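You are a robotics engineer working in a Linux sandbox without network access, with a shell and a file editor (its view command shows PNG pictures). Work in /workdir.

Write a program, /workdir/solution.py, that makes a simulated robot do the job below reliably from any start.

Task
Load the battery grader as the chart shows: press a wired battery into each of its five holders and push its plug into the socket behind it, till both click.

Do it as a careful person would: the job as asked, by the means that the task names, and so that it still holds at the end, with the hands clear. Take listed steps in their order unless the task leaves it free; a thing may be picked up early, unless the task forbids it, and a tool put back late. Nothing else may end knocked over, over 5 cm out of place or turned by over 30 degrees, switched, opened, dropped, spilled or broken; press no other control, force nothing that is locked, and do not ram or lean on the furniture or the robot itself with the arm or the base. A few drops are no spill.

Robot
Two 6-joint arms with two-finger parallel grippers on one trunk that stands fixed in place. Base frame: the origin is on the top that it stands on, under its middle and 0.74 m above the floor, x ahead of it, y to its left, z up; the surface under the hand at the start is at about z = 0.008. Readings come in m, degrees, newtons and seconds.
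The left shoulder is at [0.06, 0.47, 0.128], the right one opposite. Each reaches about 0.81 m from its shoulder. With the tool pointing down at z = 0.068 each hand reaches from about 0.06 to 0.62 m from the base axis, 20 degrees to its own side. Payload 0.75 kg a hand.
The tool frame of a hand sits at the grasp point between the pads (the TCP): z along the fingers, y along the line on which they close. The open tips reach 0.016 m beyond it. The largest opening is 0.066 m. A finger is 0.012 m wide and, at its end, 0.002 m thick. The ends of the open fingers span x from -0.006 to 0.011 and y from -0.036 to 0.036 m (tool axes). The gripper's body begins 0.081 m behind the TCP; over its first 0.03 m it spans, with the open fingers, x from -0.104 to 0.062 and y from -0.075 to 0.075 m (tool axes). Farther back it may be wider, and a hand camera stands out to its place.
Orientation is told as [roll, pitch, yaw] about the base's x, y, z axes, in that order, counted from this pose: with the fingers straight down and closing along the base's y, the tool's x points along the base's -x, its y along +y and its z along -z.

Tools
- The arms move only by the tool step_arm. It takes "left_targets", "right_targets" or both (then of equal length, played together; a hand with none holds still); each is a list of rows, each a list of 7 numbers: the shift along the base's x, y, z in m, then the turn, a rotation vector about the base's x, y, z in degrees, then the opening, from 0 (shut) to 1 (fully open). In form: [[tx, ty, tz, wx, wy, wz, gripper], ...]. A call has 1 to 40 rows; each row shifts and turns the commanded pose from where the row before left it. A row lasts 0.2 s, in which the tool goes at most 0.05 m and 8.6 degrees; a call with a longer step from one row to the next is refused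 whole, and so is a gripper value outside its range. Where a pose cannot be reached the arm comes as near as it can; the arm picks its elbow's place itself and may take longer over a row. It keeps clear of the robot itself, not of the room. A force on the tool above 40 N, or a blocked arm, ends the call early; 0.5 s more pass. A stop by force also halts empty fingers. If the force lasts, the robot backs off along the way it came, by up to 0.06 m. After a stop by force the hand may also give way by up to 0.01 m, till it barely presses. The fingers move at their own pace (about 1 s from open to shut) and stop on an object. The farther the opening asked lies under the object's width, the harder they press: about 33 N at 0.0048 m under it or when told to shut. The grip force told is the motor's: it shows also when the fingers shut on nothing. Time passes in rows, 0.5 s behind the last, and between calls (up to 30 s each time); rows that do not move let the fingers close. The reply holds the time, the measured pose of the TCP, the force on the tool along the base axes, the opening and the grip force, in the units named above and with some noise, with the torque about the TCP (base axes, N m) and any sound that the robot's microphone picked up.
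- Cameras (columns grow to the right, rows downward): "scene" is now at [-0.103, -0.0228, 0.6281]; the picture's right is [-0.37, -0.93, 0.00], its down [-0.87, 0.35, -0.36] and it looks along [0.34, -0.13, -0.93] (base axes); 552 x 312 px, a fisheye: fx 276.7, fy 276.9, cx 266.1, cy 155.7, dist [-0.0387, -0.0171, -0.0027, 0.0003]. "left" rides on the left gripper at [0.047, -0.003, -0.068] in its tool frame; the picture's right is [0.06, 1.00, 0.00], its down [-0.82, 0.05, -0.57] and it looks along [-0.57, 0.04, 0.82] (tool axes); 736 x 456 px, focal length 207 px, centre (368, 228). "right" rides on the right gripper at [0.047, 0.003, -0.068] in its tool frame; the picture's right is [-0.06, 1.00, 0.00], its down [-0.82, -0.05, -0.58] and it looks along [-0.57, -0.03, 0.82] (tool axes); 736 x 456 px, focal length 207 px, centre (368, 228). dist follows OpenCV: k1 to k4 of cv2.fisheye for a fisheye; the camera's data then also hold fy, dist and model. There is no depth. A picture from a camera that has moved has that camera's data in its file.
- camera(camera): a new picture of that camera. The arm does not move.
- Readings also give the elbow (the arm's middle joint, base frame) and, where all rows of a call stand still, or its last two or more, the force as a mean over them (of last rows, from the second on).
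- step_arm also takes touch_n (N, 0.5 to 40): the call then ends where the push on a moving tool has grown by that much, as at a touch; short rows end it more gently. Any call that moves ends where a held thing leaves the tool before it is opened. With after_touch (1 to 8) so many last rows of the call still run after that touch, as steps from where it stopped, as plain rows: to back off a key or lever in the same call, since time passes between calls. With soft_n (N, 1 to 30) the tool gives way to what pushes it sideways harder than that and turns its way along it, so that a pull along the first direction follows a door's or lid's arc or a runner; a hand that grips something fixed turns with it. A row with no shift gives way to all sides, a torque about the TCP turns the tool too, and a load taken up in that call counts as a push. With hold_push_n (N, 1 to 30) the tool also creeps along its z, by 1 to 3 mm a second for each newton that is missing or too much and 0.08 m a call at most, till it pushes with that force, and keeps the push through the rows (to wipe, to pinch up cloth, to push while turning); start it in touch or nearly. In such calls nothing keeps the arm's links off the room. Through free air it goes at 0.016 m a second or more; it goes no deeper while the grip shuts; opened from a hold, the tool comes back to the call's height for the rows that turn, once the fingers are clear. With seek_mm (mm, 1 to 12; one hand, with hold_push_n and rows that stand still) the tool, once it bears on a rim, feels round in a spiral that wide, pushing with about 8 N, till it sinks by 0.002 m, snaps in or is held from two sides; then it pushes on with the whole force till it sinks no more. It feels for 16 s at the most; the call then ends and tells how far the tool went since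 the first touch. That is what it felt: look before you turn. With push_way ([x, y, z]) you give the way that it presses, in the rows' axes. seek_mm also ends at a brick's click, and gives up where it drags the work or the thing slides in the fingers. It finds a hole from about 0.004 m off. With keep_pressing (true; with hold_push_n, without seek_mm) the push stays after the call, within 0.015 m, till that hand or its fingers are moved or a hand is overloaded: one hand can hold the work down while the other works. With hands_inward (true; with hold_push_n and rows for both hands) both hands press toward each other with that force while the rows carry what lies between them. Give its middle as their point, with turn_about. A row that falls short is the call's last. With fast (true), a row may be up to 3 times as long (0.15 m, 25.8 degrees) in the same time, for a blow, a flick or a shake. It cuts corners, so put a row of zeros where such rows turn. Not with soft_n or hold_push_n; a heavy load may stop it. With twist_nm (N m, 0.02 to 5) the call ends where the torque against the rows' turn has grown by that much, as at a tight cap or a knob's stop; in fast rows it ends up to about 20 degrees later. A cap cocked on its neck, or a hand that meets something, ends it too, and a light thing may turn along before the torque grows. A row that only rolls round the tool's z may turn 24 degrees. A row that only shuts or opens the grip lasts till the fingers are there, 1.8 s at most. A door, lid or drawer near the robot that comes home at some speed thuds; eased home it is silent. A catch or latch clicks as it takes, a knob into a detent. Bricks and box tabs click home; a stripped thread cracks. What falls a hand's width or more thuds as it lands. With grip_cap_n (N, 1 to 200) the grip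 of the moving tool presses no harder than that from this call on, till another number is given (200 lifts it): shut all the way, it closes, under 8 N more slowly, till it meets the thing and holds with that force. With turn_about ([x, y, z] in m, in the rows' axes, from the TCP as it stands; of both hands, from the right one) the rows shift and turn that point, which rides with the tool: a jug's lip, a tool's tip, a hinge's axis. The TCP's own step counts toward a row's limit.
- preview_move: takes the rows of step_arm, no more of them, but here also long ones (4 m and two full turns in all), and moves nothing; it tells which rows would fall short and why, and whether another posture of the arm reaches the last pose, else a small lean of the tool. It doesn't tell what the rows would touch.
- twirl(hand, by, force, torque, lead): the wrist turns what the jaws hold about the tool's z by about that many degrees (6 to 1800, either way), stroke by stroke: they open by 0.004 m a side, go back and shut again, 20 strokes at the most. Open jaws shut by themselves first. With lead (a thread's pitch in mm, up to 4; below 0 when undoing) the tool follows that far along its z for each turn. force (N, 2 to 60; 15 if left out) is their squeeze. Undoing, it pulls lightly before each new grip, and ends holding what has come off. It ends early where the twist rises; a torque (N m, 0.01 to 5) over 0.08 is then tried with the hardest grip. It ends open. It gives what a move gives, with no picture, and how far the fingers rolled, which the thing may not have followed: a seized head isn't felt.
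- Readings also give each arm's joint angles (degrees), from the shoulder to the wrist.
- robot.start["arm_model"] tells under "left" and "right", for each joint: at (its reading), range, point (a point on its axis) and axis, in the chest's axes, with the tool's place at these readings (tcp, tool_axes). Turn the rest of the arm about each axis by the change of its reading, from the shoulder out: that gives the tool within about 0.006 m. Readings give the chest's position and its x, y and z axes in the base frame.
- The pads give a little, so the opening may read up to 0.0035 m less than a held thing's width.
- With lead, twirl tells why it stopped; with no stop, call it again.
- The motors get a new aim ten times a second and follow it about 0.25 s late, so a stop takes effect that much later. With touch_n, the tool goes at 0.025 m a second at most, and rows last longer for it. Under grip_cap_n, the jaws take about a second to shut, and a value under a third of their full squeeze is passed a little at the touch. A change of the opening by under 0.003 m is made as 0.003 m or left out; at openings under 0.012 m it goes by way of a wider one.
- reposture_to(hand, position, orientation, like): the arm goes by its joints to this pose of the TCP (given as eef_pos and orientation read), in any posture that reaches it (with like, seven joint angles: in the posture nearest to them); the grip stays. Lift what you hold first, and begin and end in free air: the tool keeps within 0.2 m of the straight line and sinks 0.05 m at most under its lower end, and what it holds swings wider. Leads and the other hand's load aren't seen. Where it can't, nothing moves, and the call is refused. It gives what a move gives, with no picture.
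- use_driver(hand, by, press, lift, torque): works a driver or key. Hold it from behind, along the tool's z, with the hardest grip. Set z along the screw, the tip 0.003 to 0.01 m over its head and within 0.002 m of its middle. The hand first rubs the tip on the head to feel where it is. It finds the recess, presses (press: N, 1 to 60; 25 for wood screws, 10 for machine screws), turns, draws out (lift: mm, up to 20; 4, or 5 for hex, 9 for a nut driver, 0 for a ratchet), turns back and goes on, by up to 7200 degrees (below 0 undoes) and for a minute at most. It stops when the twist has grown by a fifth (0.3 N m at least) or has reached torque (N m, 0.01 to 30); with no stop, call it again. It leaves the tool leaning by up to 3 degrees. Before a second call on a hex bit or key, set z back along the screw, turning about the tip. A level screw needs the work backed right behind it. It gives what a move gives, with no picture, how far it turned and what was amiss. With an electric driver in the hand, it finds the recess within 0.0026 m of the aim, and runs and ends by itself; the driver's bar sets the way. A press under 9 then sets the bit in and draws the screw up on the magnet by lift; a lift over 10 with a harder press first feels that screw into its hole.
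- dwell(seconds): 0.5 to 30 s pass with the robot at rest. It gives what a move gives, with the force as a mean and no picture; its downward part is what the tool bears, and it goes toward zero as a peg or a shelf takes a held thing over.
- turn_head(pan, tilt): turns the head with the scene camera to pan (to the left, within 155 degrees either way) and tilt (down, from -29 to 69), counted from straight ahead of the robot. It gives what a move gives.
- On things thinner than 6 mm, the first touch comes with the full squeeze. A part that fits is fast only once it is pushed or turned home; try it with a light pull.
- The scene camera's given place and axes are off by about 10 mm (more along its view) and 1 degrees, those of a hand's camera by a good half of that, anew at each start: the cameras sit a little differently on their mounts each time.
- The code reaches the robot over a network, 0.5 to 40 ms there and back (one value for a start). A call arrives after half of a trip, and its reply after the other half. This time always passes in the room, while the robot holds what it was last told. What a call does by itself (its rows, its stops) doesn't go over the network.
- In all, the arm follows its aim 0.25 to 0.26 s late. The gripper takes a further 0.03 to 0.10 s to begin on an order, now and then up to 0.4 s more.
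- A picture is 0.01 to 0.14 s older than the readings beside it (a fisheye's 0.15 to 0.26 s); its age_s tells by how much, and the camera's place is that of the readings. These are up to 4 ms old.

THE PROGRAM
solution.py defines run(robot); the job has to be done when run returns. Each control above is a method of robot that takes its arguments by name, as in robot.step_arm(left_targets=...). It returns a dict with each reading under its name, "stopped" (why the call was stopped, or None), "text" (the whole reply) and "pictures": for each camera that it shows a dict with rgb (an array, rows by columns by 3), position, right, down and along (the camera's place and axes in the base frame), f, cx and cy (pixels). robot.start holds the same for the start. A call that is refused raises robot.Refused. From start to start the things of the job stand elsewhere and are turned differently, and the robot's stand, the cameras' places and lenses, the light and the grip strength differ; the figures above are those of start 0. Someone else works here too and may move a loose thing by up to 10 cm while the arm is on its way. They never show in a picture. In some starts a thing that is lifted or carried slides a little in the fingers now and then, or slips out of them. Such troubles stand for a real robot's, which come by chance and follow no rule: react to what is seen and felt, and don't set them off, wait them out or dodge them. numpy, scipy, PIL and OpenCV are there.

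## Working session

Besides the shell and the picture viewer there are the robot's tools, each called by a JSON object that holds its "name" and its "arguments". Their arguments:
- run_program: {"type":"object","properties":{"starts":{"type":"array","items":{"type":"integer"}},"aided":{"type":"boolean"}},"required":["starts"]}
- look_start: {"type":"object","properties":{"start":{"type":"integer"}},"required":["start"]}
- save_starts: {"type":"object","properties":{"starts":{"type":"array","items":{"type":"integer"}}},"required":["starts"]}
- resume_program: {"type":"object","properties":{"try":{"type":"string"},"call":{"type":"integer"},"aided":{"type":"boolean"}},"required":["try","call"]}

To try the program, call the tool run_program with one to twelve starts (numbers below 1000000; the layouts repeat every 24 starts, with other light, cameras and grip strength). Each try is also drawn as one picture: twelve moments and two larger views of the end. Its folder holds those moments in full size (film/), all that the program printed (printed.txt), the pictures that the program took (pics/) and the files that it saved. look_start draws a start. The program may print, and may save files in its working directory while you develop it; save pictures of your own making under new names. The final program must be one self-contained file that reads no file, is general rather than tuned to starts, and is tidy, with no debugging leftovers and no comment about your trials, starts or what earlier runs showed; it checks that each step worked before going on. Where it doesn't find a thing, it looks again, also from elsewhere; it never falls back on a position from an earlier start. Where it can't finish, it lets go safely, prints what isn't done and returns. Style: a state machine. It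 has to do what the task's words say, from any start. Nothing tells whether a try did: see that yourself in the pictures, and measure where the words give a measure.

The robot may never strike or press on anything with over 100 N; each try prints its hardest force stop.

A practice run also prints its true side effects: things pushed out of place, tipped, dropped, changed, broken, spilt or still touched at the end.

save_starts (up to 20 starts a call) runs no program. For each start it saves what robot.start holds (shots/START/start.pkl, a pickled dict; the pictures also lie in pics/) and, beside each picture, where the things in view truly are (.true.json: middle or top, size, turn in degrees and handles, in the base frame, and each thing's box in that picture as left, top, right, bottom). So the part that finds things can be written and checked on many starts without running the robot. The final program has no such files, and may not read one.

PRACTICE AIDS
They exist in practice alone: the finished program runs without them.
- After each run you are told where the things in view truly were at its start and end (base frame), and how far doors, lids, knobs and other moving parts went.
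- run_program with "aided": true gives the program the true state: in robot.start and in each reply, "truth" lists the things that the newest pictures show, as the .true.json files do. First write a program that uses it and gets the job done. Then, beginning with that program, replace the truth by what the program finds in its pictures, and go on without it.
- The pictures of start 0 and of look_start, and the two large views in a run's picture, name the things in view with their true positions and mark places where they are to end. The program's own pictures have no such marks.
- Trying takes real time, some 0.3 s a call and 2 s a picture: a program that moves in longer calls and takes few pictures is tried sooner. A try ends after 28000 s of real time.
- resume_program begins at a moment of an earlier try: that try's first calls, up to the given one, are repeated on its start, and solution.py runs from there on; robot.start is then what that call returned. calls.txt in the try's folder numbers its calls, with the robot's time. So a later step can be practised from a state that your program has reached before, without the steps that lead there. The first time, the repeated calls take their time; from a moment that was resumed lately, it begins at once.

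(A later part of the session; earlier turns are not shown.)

{"name": "run_program", "arguments": {"starts": [25,26,30,31,36,37,38,41,45,46]}}

```text
start 25: the program ran to its end; ended at 1049 s after 762 calls; force stops 0; side effects: none; picture: runs/059_start25/film.png
truly, at the start (base frame, m): red battery lead middle [0.389, 0.429, 0.003]; wired battery middle [0.289, 0.429, 0.009], turned -94.0 degrees; white lead plug middle [0.468, 0.416, 0.004], turned -94.0 degrees; red battery lead middle [0.316, 0.286, 0.003]; wired battery middle [0.22, 0.315, 0.009], turned -101.0 degrees; white lead plug middle [0.396, 0.279, 0.004], turned -101.0 degrees; red battery lead middle [0.411, 0.226, 0.003]; wired battery middle [0.312, 0.21, 0.009], turned -86.0 degrees; white lead plug middle [0.491, 0.223, 0.004], turned -86.0 degrees; red battery lead middle [0.284, -0.231, 0.008]; wired battery middle [0.274, -0.221, 0.009], turned 53.0 degrees; white lead plug middle [0.359, -0.251, 0.004], turned -95.0 degrees; red battery lead middle [0.307, -0.393, 0.003]; wired battery middle [0.22, -0.444, 0.009], turned -65.0 degrees; white lead plug middle [0.382, -0.368, 0.004], turned -65.0 degrees; loading chart middle [0.656, -0.014, 0.133], turned -89.0 degrees
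truly, at the end (base frame, m): red battery lead middle [0.402, 0.118, 0.021]; wired battery middle [0.331, 0.102, 0.021], turned -90.0 degrees; white lead plug middle [0.45, 0.102, 0.034], turned -90.0 degrees; red battery lead middle [0.406, 0.022, 0.021]; wired battery middle [0.33, 0.036, 0.021], turned -90.0 degrees; white lead plug middle [0.45, 0.036, 0.034], turned -90.0 degrees; red battery lead middle [0.401, -0.013, 0.022]; wired battery middle [0.33, -0.03, 0.021], turned -90.0 degrees; white lead plug middle [0.45, -0.03, 0.034], turned -90.0 degrees; red battery lead middle [0.4, -0.149, 0.02]; wired battery middle [0.329, -0.162, 0.022], turned -90.0 degrees; white lead plug middle [0.45, -0.162, 0.034], turned -90.0 degrees; red battery lead middle [0.404, -0.081, 0.021]; wired battery middle [0.329, -0.096, 0.021], turned -90.0 degrees; white lead plug middle [0.45, -0.096, 0.034], turned -90.0 degrees
seated [0, 1, 2, 3, 4] plugged {0, 1, 2, 3, 4}

start 26: the program ran to its end; ended at 1032 s after 756 calls; force stops 0; side effects: none; picture: runs/059_start26/film.png
truly, at the start (base frame, m): red battery lead middle [0.308, 0.378, 0.003]; wired battery middle [0.208, 0.382, 0.009], turned -96.0 degrees; white lead plug middle [0.387, 0.362, 0.004], turned -96.0 degrees; red battery lead middle [0.3, 0.28, 0.003]; wired battery middle [0.207, 0.317, 0.009], turned -106.0 degrees; white lead plug middle [0.379, 0.267, 0.004], turned -106.0 degrees; red battery lead middle [0.369, 0.23, 0.003]; wired battery middle [0.27, 0.245, 0.009], turned -103.0 degrees; white lead plug middle [0.445, 0.203, 0.004], turned -103.0 degrees; red battery lead middle [0.284, -0.257, 0.006]; wired battery middle [0.229, -0.251, 0.009], turned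 -8.0 degrees; white lead plug middle [0.348, -0.302, 0.004], turned -80.0 degrees; red battery lead middle [0.435, -0.415, 0.003]; wired battery middle [0.336, -0.43, 0.009], turned -86.0 degrees; white lead plug middle [0.515, -0.419, 0.004], turned -86.0 degrees; loading chart middle [0.669, -0.025, 0.133], turned -89.0 degrees
truly, at the end (base frame, m): red battery lead middle [0.401, 0.118, 0.021]; wired battery middle [0.329, 0.102, 0.021], turned -90.0 degrees; white lead plug middle [0.45, 0.102, 0.034], turned -90.0 degrees; red battery lead middle [0.406, 0.021, 0.021]; wired battery middle [0.331, 0.036, 0.021], turned -90.0 degrees; white lead plug middle [0.45, 0.036, 0.034], turned -90.0 degrees; red battery lead middle [0.401, -0.013, 0.022]; wired battery middle [0.329, -0.03, 0.021], turned -90.0 degrees; white lead plug middle [0.45, -0.03, 0.034], turned -90.0 degrees; red battery lead middle [0.393, -0.171, 0.032]; wired battery middle [0.33, -0.162, 0.021], turned -90.0 degrees; white lead plug middle [0.45, -0.162, 0.034], turned -90.0 degrees; red battery lead middle [0.404, -0.081, 0.021]; wired battery middle [0.329, -0.096, 0.021], turned -90.0 degrees; white lead plug middle [0.45, -0.096, 0.034], turned -90.0 degrees
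seated [0, 1, 2, 3, 4] plugged {0, 1, 2, 3, 4}

start 30: the program ran to its end; ended at 1356 s after 1149 calls; force stops 0; side effects: none; picture: runs/059_start30/film.png
truly, at the start (base frame, m): red battery lead middle [0.283, 0.477, 0.003]; wired battery middle [0.195, 0.524, 0.009], turned -122.0 degrees; white lead plug middle [0.346, 0.428, 0.004], turned -122.0 degrees; red battery lead middle [0.26, 0.355, 0.003]; wired battery middle [0.161, 0.365, 0.009], turned -90.0 degrees; white lead plug middle [0.34, 0.364, 0.004], turned -90.0 degrees; red battery lead middle [0.462, 0.345, 0.003]; wired battery middle [0.373, 0.297, 0.009], turned -66.0 degrees; white lead plug middle [0.538, 0.369, 0.004], turned -66.0 degrees; red battery lead middle [0.238, -0.143, 0.003]; wired battery middle [0.151, -0.096, 0.009], turned -121.0 degrees; white lead plug middle [0.306, -0.187, 0.004], turned -121.0 degrees; red battery lead middle [0.328, -0.214, 0.005]; wired battery middle [0.243, -0.16, 0.009], turned -122.0 degrees; white lead plug middle [0.396, -0.254, 0.004], turned -122.0 degrees; loading chart middle [0.668, 0.041, 0.133], turned -91.0 degrees
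truly, at the end (base frame, m): red battery lead middle [0.401, 0.218, 0.021]; wired battery middle [0.329, 0.202, 0.021], turned -90.0 degrees; white lead plug middle [0.45, 0.202, 0.034], turned -90.0 degrees; red battery lead middle [0.404, 0.12, 0.02]; wired battery middle [0.331, 0.136, 0.021], turned -90.0 degrees; white lead plug middle [0.45, 0.136, 0.034], turned -91.0 degrees; red battery lead middle [0.401, 0.087, 0.022]; wired battery middle [0.331, 0.07, 0.021], turned -90.0 degrees; white lead plug middle [0.45, 0.07, 0.034], turned -90.0 degrees; red battery lead middle [0.402, -0.001, 0.02]; wired battery middle [0.331, 0.004, 0.021], turned -90.0 degrees; white lead plug middle [0.45, 0.004, 0.034], turned -90.0 degrees; red battery lead middle [0.397, -0.066, 0.034]; wired battery middle [0.331, -0.062, 0.021], turned -90.0 degrees; white lead plug middle [0.45, -0.062, 0.034], turned -90.0 degrees
seated [0, 1, 2, 3, 4] plugged {0, 1, 2, 3, 4}

start 31: the simulator could not run this start; take another

start 36: the program ran to its end; ended at 1792 s after 1200 calls; force stops 0; side effects: none; picture: runs/059_start36/film.png
truly, at the start (base frame, m): red battery lead middle [0.242, 0.384, 0.003]; wired battery middle [0.15, 0.343, 0.009], turned -70.0 degrees; white lead plug middle [0.319, 0.404, 0.004], turned -70.0 degrees; red battery lead middle [0.366, 0.316, 0.003]; wired battery middle [0.266, 0.325, 0.009], turned -90.0 degrees; white lead plug middle [0.446, 0.325, 0.004], turned -90.0 degrees; red battery lead middle [0.417, 0.21, 0.003]; wired battery middle [0.318, 0.196, 0.009], turned -86.0 degrees; white lead plug middle [0.497, 0.207, 0.004], turned -86.0 degrees; red battery lead middle [0.286, -0.234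, 0.004]; wired battery middle [0.274, -0.221, 0.01], turned 45.0 degrees; white lead plug middle [0.356, -0.257, 0.004], turned -63.0 degrees; red battery lead middle [0.294, -0.392, 0.003]; wired battery middle [0.205, -0.438, 0.009], turned -68.0 degrees; white lead plug middle [0.371, -0.371, 0.004], turned -68.0 degrees; loading chart middle [0.66, -0.033, 0.133], turned -90.0 degrees
truly, at the end (base frame, m): red battery lead middle [0.402, 0.117, 0.021]; wired battery middle [0.33, 0.102, 0.021], turned -90.0 degrees; white lead plug middle [0.45, 0.102, 0.034], turned -90.0 degrees; red battery lead middle [0.404, 0.021, 0.021]; wired battery middle [0.329, 0.036, 0.021], turned -90.0 degrees; white lead plug middle [0.45, 0.036, 0.034], turned -90.0 degrees; red battery lead middle [0.402, -0.013, 0.021]; wired battery middle [0.331, -0.03, 0.021], turned -90.0 degrees; white lead plug middle [0.45, -0.03, 0.034], turned -90.0 degrees; red battery lead middle [0.413, -0.152, 0.033]; wired battery middle [0.329, -0.162, 0.021], turned 90.0 degrees; white lead plug middle [0.425, -0.146, 0.039], turned -122.0 degrees; red battery lead middle [0.405, -0.081, 0.022]; wired battery middle [0.33, -0.096, 0.021], turned -90.0 degrees; white lead plug middle [0.45, -0.096, 0.034], turned -90.0 degrees
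SETBACK 318 4 CHOOSE: no loose battery and its lead can be made out
SETBACK 339 4 CHOOSE: no loose battery and its lead can be made out
SETBACK 360 4 CHOOSE: no loose battery and its lead can be made out
SETBACK 450 4 PICK_PLUG: the plug is no longer where it was
Not done: CH 5 is not plugged in.
seated [0, 1, 2, 3, 4] plugged {0, 1, 2, 3}

start 37: the simulator could not run this start; take another

start 38: the program ran to its end; ended at 1327 s after 954 calls; force stops 0; side effects: none; picture: runs/059_start38/film.png
truly, at the start (base frame, m): red battery lead middle [0.306, 0.42, 0.003]; wired battery middle [0.23, 0.389, 0.009], turned -75.0 degrees; white lead plug middle [0.36, 0.391, 0.004], turned -119.0 degrees; red battery lead middle [0.206, 0.241, 0.003]; wired battery middle [0.108, 0.261, 0.009], turned -96.0 degrees; white lead plug middle [0.287, 0.242, 0.005], turned -97.0 degrees; red battery lead middle [0.304, 0.235, 0.005]; wired battery middle [0.229, 0.239, 0.011], turned -102.0 degrees; white lead plug middle [0.36, 0.237, 0.004], turned -69.0 degrees; red battery lead middle [0.301, -0.339, 0.003]; wired battery middle [0.215, -0.288, 0.009], turned -115.0 degrees; white lead plug middle [0.377, -0.365, 0.004], turned -115.0 degrees; red battery lead middle [0.29, -0.453, 0.003]; wired battery middle [0.204, -0.503, 0.009], turned -65.0 degrees; white lead plug middle [0.366, -0.426, 0.004], turned -65.0 degrees; loading chart middle [0.601, -0.126, 0.133], turned -90.0 degrees
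truly, at the end (base frame, m): red battery lead middle [0.352, 0.074, 0.022]; wired battery middle [0.28, 0.052, 0.021], turned -90.0 degrees; white lead plug middle [0.399, 0.053, 0.033], turned -94.0 degrees; red battery lead middle [0.355, -0.095, 0.021]; wired battery middle [0.281, -0.08, 0.021], turned -90.0 degrees; white lead plug middle [0.4, -0.08, 0.034], turned -90.0 degrees; red battery lead middle [0.353, -0.003, 0.027]; wired battery middle [0.281, -0.014, 0.022], turned -90.0 degrees; white lead plug middle [0.4, -0.014, 0.034], turned -90.0 degrees; red battery lead middle [0.352, -0.164, 0.022]; wired battery middle [0.281, -0.146, 0.021], turned -90.0 degrees; white lead plug middle [0.4, -0.146, 0.034], turned -90.0 degrees; red battery lead middle [0.354, -0.197, 0.021]; wired battery middle [0.279, -0.212, 0.021], turned -90.0 degrees; white lead plug middle [0.4, -0.212, 0.034], turned -90.0 degrees
SETBACK 409 1 PICK_PLUG: the fingers do not get around it
SETBACK 509 1 PICK_PLUG: the fingers do not have it by its sides
seated [0, 1, 2, 3, 4] plugged {0, 1, 2, 3, 4}

start 41: the program ran to its end; ended at 1000 s after 777 calls; force stops 0; side effects: none; picture: runs/059_start41/film.png
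truly, at the start (base frame, m): red battery lead middle [0.23, 0.396, 0.003]; wired battery middle [0.151, 0.334, 0.009], turned -56.0 degrees; white lead plug middle [0.299, 0.435, 0.004], turned -56.0 degrees; red battery lead middle [0.302, 0.229, 0.003]; wired battery middle [0.208, 0.264, 0.009], turned -115.0 degrees; white lead plug middle [0.37, 0.188, 0.004], turned -115.0 degrees; red battery lead middle [0.356, 0.278, 0.022]; wired battery middle [0.279, 0.289, 0.009], turned -102.0 degrees; white lead plug middle [0.41, 0.29, 0.004], turned -98.0 degrees; red battery lead middle [0.281, -0.309, 0.003]; wired battery middle [0.18, -0.314, 0.009], turned -82.0 degrees; white lead plug middle [0.358, -0.288, 0.004], turned -82.0 degrees; red battery lead middle [0.41, -0.414, 0.003]; wired battery middle [0.309, -0.412, 0.009], turned -96.0 degrees; loading chart middle [0.671, 0.082, 0.133], turned -91.0 degrees
truly, at the end (base frame, m): red battery lead middle [0.401, 0.053, 0.025]; wired battery middle [0.331, 0.036, 0.021], turned -90.0 degrees; white lead plug middle [0.45, 0.036, 0.034], turned -90.0 degrees; red battery lead middle [0.402, -0.013, 0.024]; wired battery middle [0.331, -0.03, 0.021], turned -90.0 degrees; white lead plug middle [0.45, -0.03, 0.034], turned -90.0 degrees; red battery lead middle [0.396, 0.092, 0.042]; wired battery middle [0.33, 0.102, 0.021], turned -90.0 degrees; white lead plug middle [0.45, 0.102, 0.034], turned -90.0 degrees; red battery lead middle [0.401, -0.114, 0.023]; wired battery middle [0.33, -0.096, 0.021], turned -90.0 degrees; white lead plug middle [0.45, -0.096, 0.034], turned -90.0 degrees; red battery lead middle [0.406, -0.148, 0.021]; wired battery middle [0.33, -0.162, 0.021], turned -90.0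 degrees; white lead plug middle [0.45, -0.162, 0.034], turned -90.0 degrees
seated [0, 1, 2, 3, 4] plugged {0, 1, 2, 3, 4}

start 45: the program ran to its end; ended at 1097 s after 839 calls; force stops 0; side effects: none; picture: runs/059_start45/film.png
truly, at the start (base frame, m): red battery lead middle [0.039, 0.303, 0.003]; wired battery middle [-0.055, 0.268, 0.009], turned -74.0 degrees; white lead plug middle [0.118, 0.318, 0.004], turned -74.0 degrees; red battery lead middle [0.113, 0.309, 0.003]; wired battery middle [0.02, 0.347, 0.009], turned -107.0 degrees; white lead plug middle [0.192, 0.296, 0.004], turned -107.0 degrees; wired battery middle [-0.016, 0.163, 0.009], turned -72.0 degrees; wired battery middle [-0.02, -0.171, 0.009], turned -114.0 degrees; wired battery middle [0.027, -0.26, 0.009], turned -88.0 degrees; loading chart middle [0.453, -0.012, 0.133], turned -90.0 degrees
truly, at the end (base frame, m): red battery lead middle [0.201, 0.119, 0.022]; wired battery middle [0.131, 0.102, 0.021], turned -90.0 degrees; white lead plug middle [0.25, 0.102, 0.034], turned -90.0 degrees; red battery lead middle [0.207, 0.021, 0.021]; wired battery middle [0.131, 0.036, 0.021], turned -90.0 degrees; white lead plug middle [0.25, 0.036, 0.034], turned -90.0 degrees; red battery lead middle [0.202, -0.013, 0.022]; wired battery middle [0.131, -0.03, 0.021], turned -90.0 degrees; white lead plug middle [0.25, -0.03, 0.034], turned -90.0 degrees; red battery lead middle [0.201, -0.114, 0.022]; wired battery middle [0.131, -0.096, 0.021], turned -90.0 degrees; white lead plug middle [0.25, -0.096, 0.034], turned -91.0 degrees; red battery lead middle [0.202, -0.178, 0.021]; wired battery middle [0.13, -0.162, 0.021], turned -90.0 degrees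; white lead plug middle [0.25, -0.162, 0.034], turned -90.0 degrees; lanyard box middle [0.5, 0.71, 0.038], turned -92.0 degrees
seated [0, 1, 2, 3, 4] plugged {0, 1, 2, 3, 4}

start 46: the program ran to its end; ended at 1022 s after 771 calls; force stops 0; side effects: none; picture: runs/059_start46/film.png
truly, at the start (base frame, m): red battery lead middle [0.292, 0.378, 0.003]; wired battery middle [0.193, 0.387, 0.009], turned -99.0 degrees; white lead plug middle [0.37, 0.358, 0.004], turned -99.0 degrees; red battery lead middle [0.391, 0.299, 0.003]; wired battery middle [0.293, 0.279, 0.009], turned -73.0 degrees; white lead plug middle [0.464, 0.331, 0.004], turned -73.0 degrees; red battery lead middle [0.254, 0.195, 0.003]; wired battery middle [0.16, 0.161, 0.009], turned -75.0 degrees; white lead plug middle [0.333, 0.207, 0.004], turned -75.0 degrees; red battery lead middle [0.294, -0.312, 0.003]; wired battery middle [0.194, -0.315, 0.009], turned -83.0 degrees; white lead plug middle [0.372, -0.293, 0.004], turned -83.0 degrees; red battery lead middle [0.354, -0.291, 0.007]; wired battery middle [0.28, -0.306, 0.011], turned -48.0 degrees; white lead plug middle [0.41, -0.309, 0.004], turned -60.0 degrees; loading chart middle [0.658, -0.048, 0.133], turned -91.0 degrees
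truly, at the end (base frame, m): red battery lead middle [0.401, 0.118, 0.021]; wired battery middle [0.329, 0.102, 0.021], turned -90.0 degrees; white lead plug middle [0.45, 0.102, 0.034], turned -90.0 degrees; red battery lead middle [0.405, 0.021, 0.021]; wired battery middle [0.33, 0.036, 0.021], turned -90.0 degrees; white lead plug middle [0.45, 0.036, 0.034], turned -90.0 degrees; red battery lead middle [0.401, -0.013, 0.022]; wired battery middle [0.33, -0.03, 0.021], turned -90.0 degrees; white lead plug middle [0.45, -0.03, 0.034], turned -90.0 degrees; red battery lead middle [0.401, -0.114, 0.022]; wired battery middle [0.33, -0.096, 0.021], turned -90.0 degrees; white lead plug middle [0.45, -0.096, 0.034], turned -90.0 degrees; red battery lead middle [0.408, -0.155, 0.025]; wired battery middle [0.33, -0.162, 0.021], turned -90.0 degrees; white lead plug middle [0.45, -0.162, 0.034], turned -90.0 degrees
seated [0, 1, 2, 3, 4] plugged {0, 1, 2, 3, 4}
```

```bash
cd /workdir; ls; wc -l src/*.py; ls runs | tail -15; cat dev/lg.sh; cat dev/mk.sh
```

```text
__pycache__
bak
dev
dump.py
pics
runs
shots
solution.py
src
start0
  186 src/a_head.py
  287 src/b_vision.py
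  107 src/b_wlead.py
  161 src/b_xplug.py
  425 src/c_arm.py
  780 src/e_job.py
 1946 total
054_start23
055_start16
056_start20
057_start23
058_start34
059_start25
059_start26
059_start30
059_start31
059_start36
059_start37
059_start38
059_start41
059_start45
059_start46
#!/bin/sh
# usage: lg.sh run [from] [to] : short log
awk -v a="${2:-0}" -v b="${3:-99999}" '/^[A-Z_]+ [0-9]+ /{p=($2>=a && $2<=b)} p' /workdir/runs/$1/log.txt | grep -v -E '^    [0-9-]*:\(|^PLAN' | cut -c1-170
#!/bin/sh
cd /workdir; cat src/[a-e]_*.py "$@" > solution.py; python3 -m py_compile solution.py
```

```bash
cd /workdir; cat src/e_job.py
```

```text
# ---------------------------------------------------------------------------- the job

State = Enum("State", "FIND_GRADER CALIBRATE PLAN SURVEY INSPECT CHOOSE FETCH PICK_CELL CARRY_CELL PRESS_CELL CHECK_CELL "
                      "FIND_PLUG RELAY ROLL_CELL PICK_PLUG CARRY_PLUG TOUCH_PANEL PUSH_PLUG CHECK_PLUG MEND FINISH")
SIDES = {"left": 1, "right": -1}
CHANNELS = (0, 1, 4, 3, 2)
TRIES = 10
TRAVEL_Z = 0.16
LIFT = 0.19
LANE = 0.035
CELL_HOLD = (0.002, 0, -0.003)
CELL_GRIP, PLUG_GRIP = (0.014, 0.021), (0.009, 0.012)
# Forces of the pushes. A battery that does not click is slid to and fro, off the holder's end walls.
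CELL_FORCES = np.array([(ahead, 0, -down) for down, ahead in (
    (0, 0), (0, 0), (3, 0), (7, 0), (11, 0), (15, 0), (20, 0), (16, 12), (21, 12), (16, -12), (21, -12), (25, 0), (31, 0))])
TOUCH_FORCES = np.outer((0, 0, 0, 0, 1, 2, 3), AHEAD)
PLUG_FORCES = np.outer((0, 0, 1, 3, 6, 10, 13, 16, 19, 22, 34), AHEAD)
HOMING_N = (0, 3, 7, 11, 15, 19, 23, 27)
# The battery's way down: how far behind and over its seat it is, and its pitch in degrees.
LAYING = ((0.055, 0.18, 15), (0.055, 0.15, 15), (0.028, 0.125, 15), (0.003, 0.085, 10), (-0.003, 0.045, 0), (0, 0.025, 0))
# The plug's way to its socket: its x, how far aside it is, its height, and its yaw and pitch in degrees.
PLUGGING = ((0.142, 0, 0.08, 0, 15), (0.125, 0.008, 0.078, -20, 15), (0.082, 0.008, 0.07, -20, 5), (0.078, 0, 0.04, 0, 0))
# The fingertips' way that lays down a battery which hangs by its lead: how far ahead and how high they are.
TOWING = ((0, 0.235), (0, 0.2), (0.06, 0.165), (0.125, 0.1), (0.18, 0.04), (0.205, 0.025), (0.24, 0.022))
# Where to look at a place from: the fingertips' x and y from it and their height, yaw and tilt in degrees.
HIGH = ((0.10, 0.05, 0.15, 0, 10), (0.05, -0.05, 0.15, 0, 5))
STEEP = ((0.0, -0.04, 0.11, 0, 5), (0.045, 0, 0.11, 0, -5), (0.0, 0.04, 0.11, 0, 5))
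OVERHEAD = ((0.04, -0.015, 0.11, 0, -5), (0.04, 0.015, 0.11, 0, -5))
SLANT = ((-0.06, -0.025, 0.12, 22, 20), (-0.07, 0, 0.14, 0, 12), (-0.06, 0.025, 0.12, -22, 20))


class Setback(Exception):
    """A step that did not work."""


def need(condition, trouble):
    if not condition:
        raise Setback(trouble)


def squared(held):
    """A held thing's pose in the tool frame, once the pads have centred and squared it."""
    x = unit(held[:3, 0] * (1, 0, 1))
    y = np.array([0, np.sign(held[1, 1]), 0])
    return pose(np.stack([x, y, np.cross(x, y)], axis=1), held[:3, 3] * (1, 0, 1))


def plug_hold(plug, angles):
    """The deepest hold on a plug, in its frame, that keeps the gripper clear; None if there is none."""
    plug = shifted(plug, z=sinking(apply(plug, PLUG_CORNERS)))
    holds = (tip_pose((x * MM, 0, z * MM), *angles) for z, x in product((-4.5, -3, -1.5, 0), (9, 7)))
    return next((hold for hold in holds if is_clear(plug @ hold, 0.021) and is_clear(drawn_back(plug @ hold, 0.02), 0.03)), None)


def plug_grasps(plug):
    """The ways to take a plug so that it can be pushed home, the best first: its pose, either side up, and the tool's angles on it."""
    ways = []
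    for face, *angles in product((plug, rolled(plug, np.pi)), (0, 15, -15, 28, -28), (30, 38, 22, 45), (0, 9, -9)):
        lean = np.arccos(-(face @ tip_pose((0, 0, 0), *np.multiply(angles, DEG)))[2, 2]) / DEG
        hold = plug_hold(face, np.multiply(angles, DEG)) if lean < 72 else None
        if hold is not None:
            cost = np.abs(np.subtract(angles, (0, 30, 0))) @ (0.12, 0.2, 0.25) + max(lean - 55, 0) / 5 + apply(hold, TIP)[2] / MM
            ways.append((cost, face, np.multiply(angles, DEG)))
    return [way[1:] for way in sorted(ways, key=lambda way: way[0])]


def pinches(hand, piece):
    """The tool poses that pinch a piece of lead and keep the gripper clear, the best first."""
    place = piece[:3, 3] + (0, 0, sinking(piece[None, :3, 3] - (0, 0, 1.5 * MM)))
    pitch = np.clip(np.arcsin(piece[2, 0]), -15 * DEG, 40 * DEG)
    for tilt, roll in product((pitch, pitch + 20 * DEG, 0), (0, 25 * DEG, -25 * DEG)):
        tools = (drawn_back(hand.leaning(tip_pose(place, heading(piece), tilt, roll)), -depth * MM) for depth in (5, 3, 1.3))
        tool = next((tool for tool in tools if is_clear(tool, 0.014) and is_clear(drawn_back(tool, 0.02), 0.02)), None)
        if tool is not None:
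            yield tool


def can_carry(hand, tools):
    """Whether a shut hand can go on from a grasp, the first of these tool poses, and is clear once it has lifted off."""
    return hand.can_link(tools) and all(is_clear(tool, 0.012) for tool in tools[2:])


class Battery:
    """A battery: where the survey saw it and, once it is inspected, its pose and its lead."""

    def __init__(self, spot, side):
        self.spot, self.side, self.inspected = spot, side, False
        self.pose = self.lead = self.views = None

    def tail(self):
        """Where its lead ends, in its own frame."""
        return apply(inv(self.pose), self.lead[-1])

    def curled(self):
        """Whether its plug lies anywhere but straight ahead of it."""
        return np.linalg.norm(self.tail()[:2] - (0.17, 0)) > 0.035

    def tucked(self):
        """Whether its lead runs back so close to it that the holder would trap the lead."""
        x, y, z = apply(inv(self.pose), self.lead[3:]).T
        return np.any((np.abs(x) < CELL_HALF - 0.005) & (np.hypot(y, z) < 0.015) & (z < 0.004))

    def lies_under(self, other):
        """Whether lifting this one would drag the other: of two crossed leads, the shorter arm is on top."""
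        for one, two, lead_low in ((self, other, True), (other, self, False)):
            local = apply(inv(two.pose), one.lead[2:])
            over = (np.abs(local[:, 0]) < CELL_HALF) & (np.abs(local[:, 1]) < CELL_R / 2)
            if over.any():
                return (local[over, 2].mean() < CELL_R / 2) == lead_low
        gaps = np.linalg.norm(self.lead[:, None, :2] - other.lead[:, :2], axis=2)
        mine, theirs = np.unravel_index(np.argmin(gaps), gaps.shape)
        return gaps.min() < 0.005 and theirs < mine


class Job:
    """The state machine: each state's method does one step, checks it, and names the next state."""

    def __init__(self, robot):
        self.robot = robot
        self.hands = {side: Hand(robot, side) for side in SIDES}
        self.hand = self.hands["left"]
        self.scene_fix = None
        self.loose, self.seated, self.plugged, self.checked = [], {}, set(), set()
        self.battery = self.channel = self.plug = self.lead = self.views = self.held = self.mending = None
        self.goal, self.failures, self.bad_spots = "setup", Counter(), []
        self.touches = 0

    # Getting about.

    def rise(self, hand, height=TRAVEL_Z):
        if hand.tip()[2] < height - 0.02:
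            hand.move(shifted(hand.tool(), z=height - hand.tip()[2]))

    def park(self, hand):
        """Take a hand out of the other's way and out of the scene camera's view."""
        place = apply(hand.stand, (0.28, 0.47 * SIDES[hand.side], 0.2))
        if np.linalg.norm(hand.tip() - place) > 0.03:
            self.rise(hand)
            hand.opening = FULL_OPENING
            hand.move(tip_pose(place))

    def take(self, hand):
        """Go on with this hand."""
        for other in self.hands.values():
            if other is not hand:
                self.park(other)
        self.hand = hand

    def hands_for(self, thing):
        """Both hands, the one that is nearer to a thing first."""
        return sorted(self.hands.values(), key=lambda hand: hand.stretch(tip_pose(thing[:3, 3])))

    def come_near(self, hand, tool, opening, onward):
        """Bring a hand close to a grasp, if it can reach that and go on from there."""
        self.take(hand)
        self.rise(hand, 0.13)
        before = drawn_back(tool, 0.02)
        above = shifted(before, z=max(0.03, 0.12 - apply(before, TIP)[2]))
        hand.opening = opening
        if not hand.reaches(above, tool, *onward):
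            return False
        need(hand.move(above, shifted(before, z=0.015)) and hand.move(before, pace=0.015), "the hand's way is blocked")
        return True

    def pinch_lead(self, hands, views, lead, routes):
        """Pinch a lead as near to its plug as there is room and reach, lift it, and give a route to carry it along."""
        for (length, piece), hand in product(lone_pieces(views, lead), hands):
            for tool in pinches(hand, piece):
                leant = (list(map(hand.leaning, route)) for route in routes(tool, length))
                route = next((route for route in leant if can_carry(hand, [tool] + route)), None)
                if route is not None and self.come_near(hand, tool, 0.02, route):
                    note("pinch", round(length, 3), pp(piece), (tool_angles(tool) / DEG).round(), (tool_angles(route[-1]) / DEG).round())
                    hand.find_grader(hand.look())
                    hand.opening = 0.015
                    need(hand.settle(drawn_back(tool, 0.005), 1.5 * MM, 4), "the fingers do not get to the lead")
                    hand.send([hand.stepped(hand.command, 0.008 * tool[:3, 2])] * 2)
                    hand.grip(0)
                    need(hand.move(route[0], pace=0.012), "the lead is caught")
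                    return route[1:]
        raise Setback("there is no room for the fingers at the lead")

    def holds(self, widths):
        return self.hand.opening == 0 and widths[0] < self.hand.value("width") < widths[1]

    def take_hold(self, tool, widths):
        """Move the open fingers around a thing, and shut them on its sides."""
        self.hand.settle(tool, 1 * MM, 4)
        need(np.linalg.norm(self.hand.tip() - apply(tool, TIP)) < 0.005, "the fingers do not get around it")
        self.hand.grip(0)
        need(self.holds(widths), "the fingers do not have it by its sides")

    def press_home(self, way):
        self.hand.press(shifted(self.hand.tool(), *(0.005 * way)), TIP, way, np.outer(HOMING_N, way))

    def release(self, opening):
        self.hand.grip(opening)
        self.hand.move(drawn_back(self.hand.tool(), 0.03), pace=0.015)

    # Looking.

    def scene(self, pan):
        """A picture of the scene camera, with the camera's place as the robot tells it."""
        self.robot.turn_head(pan=pan, tilt=68)
        view = View(self.robot.camera(camera="scene")["pictures"]["scene"])
        view.camera = view.told
        return view

    def look_at(self, place, stations):
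        """Pictures of a place from those of the stations that the hand gets to."""
        self.rise(self.hand, 0.13)
        self.hand.opening = FULL_OPENING
        views = [self.hand.look_from(tip_pose((place[0] + x, place[1] + y, z), yaw * DEG, tilt * DEG), place)
                 for x, y, z, yaw, tilt in stations]
        return [view for view in views if view is not None]

    def new_spots(self, view, known):
        """The loose batteries in a picture that are not among the known ones."""
        taken = known + [seat_pose(channel) for channel in self.seated]
        cells = find_cells(view, (-0.08, 0), (0.33, 0.66), 2 * MM)
        return [cell for cell in cells if abs(apply(inv(self.hand.stand), cell[:3, 3])[1]) < 0.6
                and all(np.any(np.abs(apply(inv(other), cell[:3, 3])[:2]) > (0.035, 0.016)) for other in taken)]

    def see_cell(self, view, guess, radius, heights):
        """The pose of the battery that lies nearest to a guess, or None."""
        fits = []
        for height in heights:
            cells = find_cells(view, guess[:2, 3], (radius + 0.04,) * 2, 1.5 * MM, height)
            if cells:
                cell = min(cells, key=lambda cell: distance(cell, guess))
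                cell = cell if cell[:3, 0] @ guess[:3, 0] > 0 else reversed_pose(cell)
                spread = [1e-4, (3 if height < 0.015 else 12) * DEG, 10 * DEG, 0.005, 0.005, 0.005]
                fits.append(Fit(view, cell_outline, view.camera, cell, spread, (8, 5, 3, 2)))
        best = max(fits, key=lambda fit: fit.count, default=None)
        return best.pose if best and best.count >= 25 else None

    def follow_lead(self, views, cell, rivals=()):
        """The traces of a battery's lead. Adds pictures while in doubt."""
        for index in (4, 18, None):
            traces = trace_own_lead(views, cell, rivals, thorough=len(views) > 5)
            lead, score = traces[0]
            unseen = sum(view.shows(lead) for view in views) < 2
            note("lead", len(views), round(score, 2), unseen.sum(), apply(inv(cell), lead[-1]).round(3))
            if index is None or score > 0.2 and unseen.sum() < 3:
                return traces
            views += self.look_at(lead[unseen].mean(axis=0) if unseen.sum() >= 3 and score > 0 else lead[index], STEEP)

    def see_held_cell(self):
        """Find how the battery now lies in the hand."""
        hand = self.hand
        need(self.holds(CELL_GRIP), "the battery has slipped out")
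        view = hand.look()
        hand.find_grader(view)
        spread = [1e-4, 3 * DEG, 1.5 * DEG, 0.005, 0.001, 0.003]
        fits = [Fit(view, cell_outline, hand.mount, self.held @ pose(None, (x, 0, 0)), spread, (12, 6, 3, 2))
                for x in (0, -0.008, 0.008)]
        fit = max(fits, key=lambda fit: fit.count)
        note("held cell", pp(inv(self.held) @ fit.pose), [f.count for f in fits])
        need(fit.count >= 25, "the battery is not seen between the fingers")
        self.held = fit.pose

    def see_held_plug(self):
        """A fit of the plug in the hand."""
        hand = self.hand
        need(self.holds(PLUG_GRIP), "the plug has slipped out")
        view = hand.look()
        hand.find_grader(view)
        fit = fit_held_plug(view, hand.mount, self.held)
        note("held plug", pp(inv(self.held) @ fit.pose), np.bincount(fit.matched[:, 9].astype(int), minlength=5), "at", pp(inv(socket_pose(self.channel)) @ hand.tool() @ fit.pose))
        keep("held", hand.tool() @ fit.pose, [view])
        need(fit.count >= 9, "the plug is not seen between the fingers")
        return fit

    # Setting up.

    def find_grader(self):
        for hand in self.hands.values():
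            self.park(hand)
        for pan in (0, 20, -20):
            view = self.scene(pan)
            row = find_holder_row(view, (0.28, 0), (0.3, 0.4))
            if row is not None:
                self.scene_fix = righted(view.told, row) @ inv(view.told)
                for hand in self.hands.values():
                    hand.stand = inv(flat_pose((*row[0], 0), row[1]))
                return State.CALIBRATE
        raise Setback("the grader is not in sight")

    def calibrate(self):
        for hand in self.hands.values():
            side = SIDES[hand.side]
            self.take(hand)
            pictures = [View(self.robot.start["pictures"][hand.side])]
            for x, y, z in ((0.015, 0.10, 0.17), (0.02, 0.06, 0.21), (0.0, 0.13, 0.20), (0.04, 0.08, 0.24)):
                hand.move(tip_pose((x, side * y, z)))
                pictures.append(hand.look())
< truncated lines 297-509 >
...2])
        need(views, "the holder cannot be looked at")
        spread = [1e-4, 10 * DEG, 0.3 * DEG, 2 * MM, 0.2 * MM, 5 * MM]
        fits = [Fit(view, cell_outline, view.camera, seat, spread, (12, 6, 3, 2)) for view in views]
        cell = nudged(seat, np.mean([fit.step for fit in fits], axis=0))
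        rise = cell[2, 3] + abs(cell[2, 0]) * CELL_HALF - seat[2, 3]
        note("seat", pp(inv(seat) @ cell), [fit.count for fit in fits], round(rise / MM, 1))
        if max(fit.count for fit in fits) < 32 or distance(cell, seat) > 4 * MM:
            del self.seated[self.channel]
            raise Setback("the battery has left its holder")
        if rise > 3.5 * MM:
            self.mending = self.holding(cell, inv(tip_pose(CELL_HOLD, 0, 15 * DEG))), CELL_GRIP, DOWN
            return State.MEND
        return State.CHECK_PLUG if self.channel in self.plugged else State.FIND_PLUG

    # The plugs.

    def swing(self, tool, point, length, end):
        """Tool poses that lift a held point of the lead, unwind it over the lead's root, and lay it out to `end`.

        A lead that strays into the lanes of others goes high, over their leads.
        """
        root = apply(seat_pose(self.channel), CELL_HALF * AHEAD)
        start, ways = apply(tool, point) - root, np.diff(self.lead[:int(length / LEAD_STEP):3], axis=0)
        angles, final = tool_angles(tool), tool_angles(end)
        angles[0] = np.unwrap(np.r_[0, np.arctan2(ways[:, 1], ways[:, 0]), angles[0]])[-1]
        passed = np.vstack([AHEAD, self.lead[3:int(length / LEAD_STEP)] - root, start])
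        bearing = np.unwrap(np.arctan2(passed[:, 1], passed[:, 0]))[-1]
        strays = np.abs(np.clip(self.lead[:, 1], CHANNEL_Y[-1], CHANNEL_Y[0]) - root[1]).max() > LANE
        summit = length * np.array((0.38, 0, 0.7) if strays else (0.7, 0, 0.46))
        path = [shifted(tool, *(-0.006 * unit(start[:2])), 0.012)]
        for t in np.linspace(1, 0, int(max(abs(angles[0]), abs(bearing)) / 0.5) + 2):
            turn = tip_pose(root, *(final + t * (angles - final)))[:3, :3]
            path.append(pose(turn, root + rot((0, 0, t * bearing)) @ summit - turn @ point))
        return path + [end]

    def plugging_path(self, hand, plug, held):
        """Tool poses that bring a plug to the front of its socket.

        It comes in from the top of the grader and a little askew, so that the lead bows away from the middle.
        """
        y, side = CHANNEL_Y[self.channel], 1 if self.channel < 3 else -1
        top, *way = [pitched(flat_pose((x, y + side * aside, z), side * yaw * DEG), pitch * DEG) @ inv(held) for x, aside, z, yaw, pitch in PLUGGING]
        on_top = plug[0, 3] > PANEL_X - 0.01 and abs(plug[1, 3] - y) < LANE and plug[2, 3] > TOP_Z and plug[0, 0] > 0.5
        lift = [shifted(plug, -0.006, 0, 0.012) @ inv(held)] if on_top else self.swing(plug @ inv(held), held[:3, 3], LEAD_LENGTH, top)
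        return list(map(hand.leaning, lift + way))

    def find_plug(self):
        """Follow a seated battery's lead to its plug."""
        seat, home = seat_pose(self.channel), socket_pose(self.channel)
        self.take(self.hands_for(home)[0])
        curled = self.seated[self.channel].tail()[0] < 0.12
        self.views = self.look_at((0.05, seat[1, 3], PLATE_Z), STEEP) if curled else self.look_at((0.15, seat[1, 3], TOP_Z), SLANT)
        need(len(self.views) > 1, "the lead cannot be looked at")
        for stations in (None, STEEP, SLANT):
            if stations:
                self.views += self.look_at(self.lead[-1], stations)
            traces = self.follow_lead(self.views, seat, [seat_pose(other) for other in self.seated if abs(other - self.channel) == 1])
            self.plug, score, self.lead = locate_plug(self.views, traces)
            note("plug", len(self.views), pp(self.plug), round(score))
            keep("plug", self.plug, self.views)
            if np.linalg.norm(apply(self.plug, NOSE_TIP) - apply(home, PLUG_NOSE[0] * AHEAD)) < 4 * MM and self.plug[0, 0] > 0.95:
                return State.CHECK_PLUG
            if score > (55 if stations is None else 42) and belongs(self.views, self.plug, self.lead):
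                return State.RELAY if self.failures[self.goal] % 3 == 2 else State.PICK_PLUG
        self.plug, self.lead = None, traces[0][0]
        return State.RELAY

    def relay(self):
        """Lay a lead whose plug cannot be taken straight ahead, up to the top of the grader."""
        root = apply(seat_pose(self.channel), CELL_HALF * AHEAD)

        def routes(tool, length):
            for height, tilt in product((0.048, 0.06), (20, 0, 35)):
                place = root + 0.91 * length * unit(np.array([0.11, 0, height]))
                yield self.swing(tool, TIP - (0, 0, 0.005), length, tip_pose(place, 0, tilt * DEG))

        route = self.pinch_lead(self.hands_for(socket_pose(self.channel)), self.views, self.lead, routes)
        need(self.hand.move(*route[:-1], pace=0.012) and self.hand.move(route[-1], pace=0.008), "the lead is caught")
        self.failures[self.goal] += 1
        self.release(0.024)
        return State.CHECK_CELL if self.failures[self.goal] < TRIES else State.PLAN

    def roll_cell(self):
        """Roll a battery in its holder, which turns its plug flat by way of the lead."""
        seat, angle = seat_pose(self.channel), twist(self.plug)
        hand, hold = self.hands_for(seat)[0], tip_pose((0.002, 0, -0.001), 0, 22 * DEG)
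        rolls = [roll for roll in np.arange(-21, 22, 3) * DEG if hand.stretch(rolled(seat, roll) @ hold) < 0.96]
        rolls = sorted(rolls, key=abs)[:round(abs(angle) / (3 * DEG)) + 1]
        tools = [rolled(seat, roll) @ hold for roll in sorted(rolls, key=lambda roll: -angle * roll)]
        self.failures["roll", self.channel] += 1
        if len(tools) > 2 and self.come_near(hand, tools[0], 0.025, tools[1:]):
            hand.find_grader(hand.look())
            self.take_hold(tools[0], CELL_GRIP)
            hand.move(*tools[1::2], tools[-1])
            self.press_home(DOWN)
            self.release(0.025)
        return State.CHECK_CELL

    def come_to_plug(self):
        """Bring a hand close to the best grasp on the plug that it can carry on from. Gives that grasp, or None."""
        home = socket_pose(self.channel)
        for (plug, angles), hand in product(plug_grasps(self.plug), self.hands_for(home)):
            hold = plug_hold(plug, angles)
            grasp, held = plug @ hold, squared(inv(hold))
            path = self.plugging_path(hand, grasp @ held, held)
            if can_carry(hand, [grasp] + path) and hand.can_link([home @ inv(held)]) and self.come_near(hand, grasp, 0.03, path):
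                return plug, angles, hold
        return None

    def see_plug(self, guess, doubt):
        """The pose of the plug before the open fingers."""
        view = self.hand.look()
        self.hand.find_grader(view)
        plug, score = fit_plug(sights_of([view], (2, 1.3, 0.8)), guess, np.r_[5 * DEG, doubt, 5 * DEG, [1.5 * MM] * 3])
        note("pregrasp", pp(plug), round(score))
        keep("pregrasp", plug, [view])
        need(score > 12, "the plug is no longer where it was")
        return plug

    def pick_plug(self):
        for _ in range(2):
            if self.plug[2, 3] > TOP_Z and abs(twist(self.plug)) > 20 * DEG and self.failures["roll", self.channel] < 6:
                return State.ROLL_CELL
            grasp = self.come_to_plug()
            if grasp is None:
                return State.RELAY
            guess, angles, hold = grasp
            self.plug = self.see_plug(guess, 10 * DEG)
            askew = angles[::2].any() and np.linalg.norm(between(guess, self.plug)[:3]) > 10 * DEG
            if not askew and self.hand.can_link([self.plug @ hold]):
                break
        hand = self.hand
        hand.opening = 0.022
        for _ in range(3):
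            hand.settle(drawn_back(self.plug @ hold, 0.008), 1 * MM, 4)
            guess, self.plug = self.plug, self.see_plug(self.plug, 5 * DEG)
            if np.linalg.norm(apply(self.plug @ hold, TIP) - apply(guess @ hold, TIP)) < 2.5 * MM:
                break
        plug = self.plug
        deeper = plug_hold(plug, angles)
        self.take_hold(plug @ (hold if deeper is None else deeper), PLUG_GRIP)
        note("width", hand.value("width"), (angles / DEG).round(), (apply(inv(plug), hand.tip()) / MM).round(1))
        self.held = squared(inv(hand.tool()) @ plug)
        return State.CARRY_PLUG

    def carry_plug(self):
        hand = self.hand
        *over, front = self.plugging_path(hand, hand.tool() @ self.held, self.held)
        need(hand.move(*over, pace=0.012) and hand.settle(over[-1], 4 * MM, 3) and hand.move(front, pace=0.012),
             "the way to the socket is blocked")
        self.held, self.touches = self.see_held_plug().pose, 0
        return State.TOUCH_PANEL

    def nose_at(self, depth, height=0):
        """The tool pose that has the plug's nose that deep in the panel and that far over the socket's middle."""
        return shifted(socket_pose(self.channel), x=PLUG_BODY[1, 0] - NOSE_TIP[0] + depth, z=height) @ inv(self.held)

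    def touch_panel(self):
        """A picture tells only along which ray the plug's tip lies; a light touch over the socket tells how far.

        The tip counts as seen only before the plain yellow between the hole and the mark's upper edge.
        """
        hand, nose = self.hand, apply(self.held, NOSE_TIP)
        self.touches += 1
        need(self.touches < 5, "the plug does not click into its socket")
        need(hand.approach(self.nose_at(-0.003, 0.0047), nose, AHEAD, 0.010), "the plug does not get to the panel")
        hand.press(self.nose_at(0.005, 0.0047), nose, AHEAD, TOUCH_FORCES, stay=True)
        fit = self.see_held_plug()
        on_yellow = np.count_nonzero(fit.matched[:, 9] == SHADED_YELLOW) >= 8
        held = fit.pose if on_yellow else pitched(self.held, 6 * DEG)
        eye, edge = apply(hand.tool(), hand.mount[:3, 3]), apply(hand.tool() @ held, PLUG_NOSE[1] * (1, 0, 1))
        shift = (edge - eye) * (PANEL_X - edge[0]) / (edge - eye)[0]
        note("touch", (shift / MM).round(1), round(((edge + shift)[2] - SOCKET_Z) / MM, 1))
        self.held = shifted(held, *(hand.tool()[:3, :3].T @ shift))
        hand.relax()
        need(np.linalg.norm(shift) < 0.007, "the plug does not touch the panel where it should")
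        need(is_clear(self.nose_at(0.003), 0.011), "the fingers hold the plug too near to its nose")
        return State.PUSH_PLUG if on_yellow and (edge + shift)[2] > SOCKET_Z + 4.4 * MM else State.TOUCH_PANEL

    def push_plug(self):
        hand, nose = self.hand, apply(self.held, NOSE_TIP)
        need(hand.approach(self.nose_at(-0.001), nose, AHEAD, 0.012), "the plug does not get to its socket")
        if not hand.press(self.nose_at(0.007), nose, AHEAD, PLUG_FORCES, entered=6.3 * MM):
            hand.move(self.nose_at(-0.012), pace=0.01)
            self.held = self.see_held_plug().pose
            return State.TOUCH_PANEL
        self.plugged.add(self.channel)
        self.failures[self.goal] = min(self.failures[self.goal], TRIES - 3)
        self.release(0.022)
        return State.PLAN

    def check_plug(self):
        """See from above that a plug is all the way in its socket."""
        home = socket_pose(self.channel)
        views = self.look_at(home[:3, 3], OVERHEAD)
        need(views, "the socket cannot be looked at")
        gap, score = plug_gap(views, home)
        note("gap", gap / MM, round(score), [plug_gap([view], home)[0] / MM for view in views])
        keep("home", home, views)
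        if score < -5 * len(views):
            self.plugged.discard(self.channel)
        need(score > 8 * len(views), "the plug is not seen in its socket")
        self.plugged.add(self.channel)
        if gap > 3 * MM:
            self.mending = shifted(home, x=-gap) @ tip_pose((0.007, 0, -0.0045), 0, 30 * DEG), PLUG_GRIP, AHEAD
            return State.MEND
        self.checked.add(self.channel)
        return State.PLAN

    # Setbacks, and the end.

    def mend(self):
        """Take hold of a battery or a plug that stands a little out of its place, and press it home."""
        hand, (tool, widths, way) = self.hand, self.mending
        opening = widths[0] + 0.013
        self.checked.clear()
        need(self.come_near(hand, tool, opening, []), "it is out of reach")
        hand.find_grader(hand.look())
        self.take_hold(tool, widths)
        self.press_home(way)
        self.failures[self.goal] += 1
        self.release(opening)
        return State.PLAN

    def finish(self):
        for hand in self.hands.values():
            self.park(hand)
        for channel in sorted(set(CHANNELS) - self.checked):
            lack = ("has no battery" if channel not in self.seated else "is not plugged in" if channel not in self.plugged
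                    else "could not be confirmed by sight")
            print(f"Not done: CH {channel + 1} {lack}.")

    def let_go(self):
        """Set down what the hand holds, a battery on its holder or on the bench and a plug on top of the grader, and draw back."""
        hand = self.hand
        hand.relax()
        if self.held is not None and self.holds(CELL_GRIP):
            place = self.holding(shifted(seat_pose(self.channel), z=0.008), self.held)
            if np.linalg.norm(apply(place, TIP) - hand.tip()) > 0.04 and self.channel not in self.plugged:
                place = flat_pose((*self.open_strip() + (0.03, 0), CELL_R + 0.001), 0) @ inv(self.held)
                self.rise(hand, LIFT)
                hand.move(*(shifted(place, x=x, z=z) for x, z in ((0.1, LIFT), (0.08, 0.12), (0, 0.02))), pace=0.02)
            hand.settle(place, 1.5 * MM, 3)
        elif self.held is not None and self.holds(PLUG_GRIP):
            y = CHANNEL_Y[self.channel]
            way = [pitched(flat_pose((x, y, z), 0), pitch * DEG) @ inv(self.held)
                   for x, z, pitch in ((0.085, 0.04, 0), (0.09, 0.075, 10), (0.147, 0.074, 20))]
            hand.move(*way, pace=0.012)
            hand.settle(way[-1], 3 * MM, 2)
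        elif hand.opening == 0 and self.goal == "battery":
            hand.move(tip_pose((*hand.tip()[:2], ground(hand.tip(), 0.05) + 0.03)), pace=0.015)
        self.release(max(hand.opening, 0.028))
        self.rise(hand)

    def step(self, state):
        """Run one state, and give the next."""
        try:
            return getattr(self, state.name.lower())()
        except (Setback, self.robot.Refused) as trouble:
            print(f"{state.name}: {trouble}")
            self.failures[self.goal] += 1
            self.let_go()
            if self.goal == "setup":
                return State.FIND_GRADER if self.failures["setup"] < TRIES else State.FINISH
            return State.PLAN


def run(robot):
    job, state = Job(robot), State.FIND_GRADER
    while state is not None:
        state = job.step(state)
```

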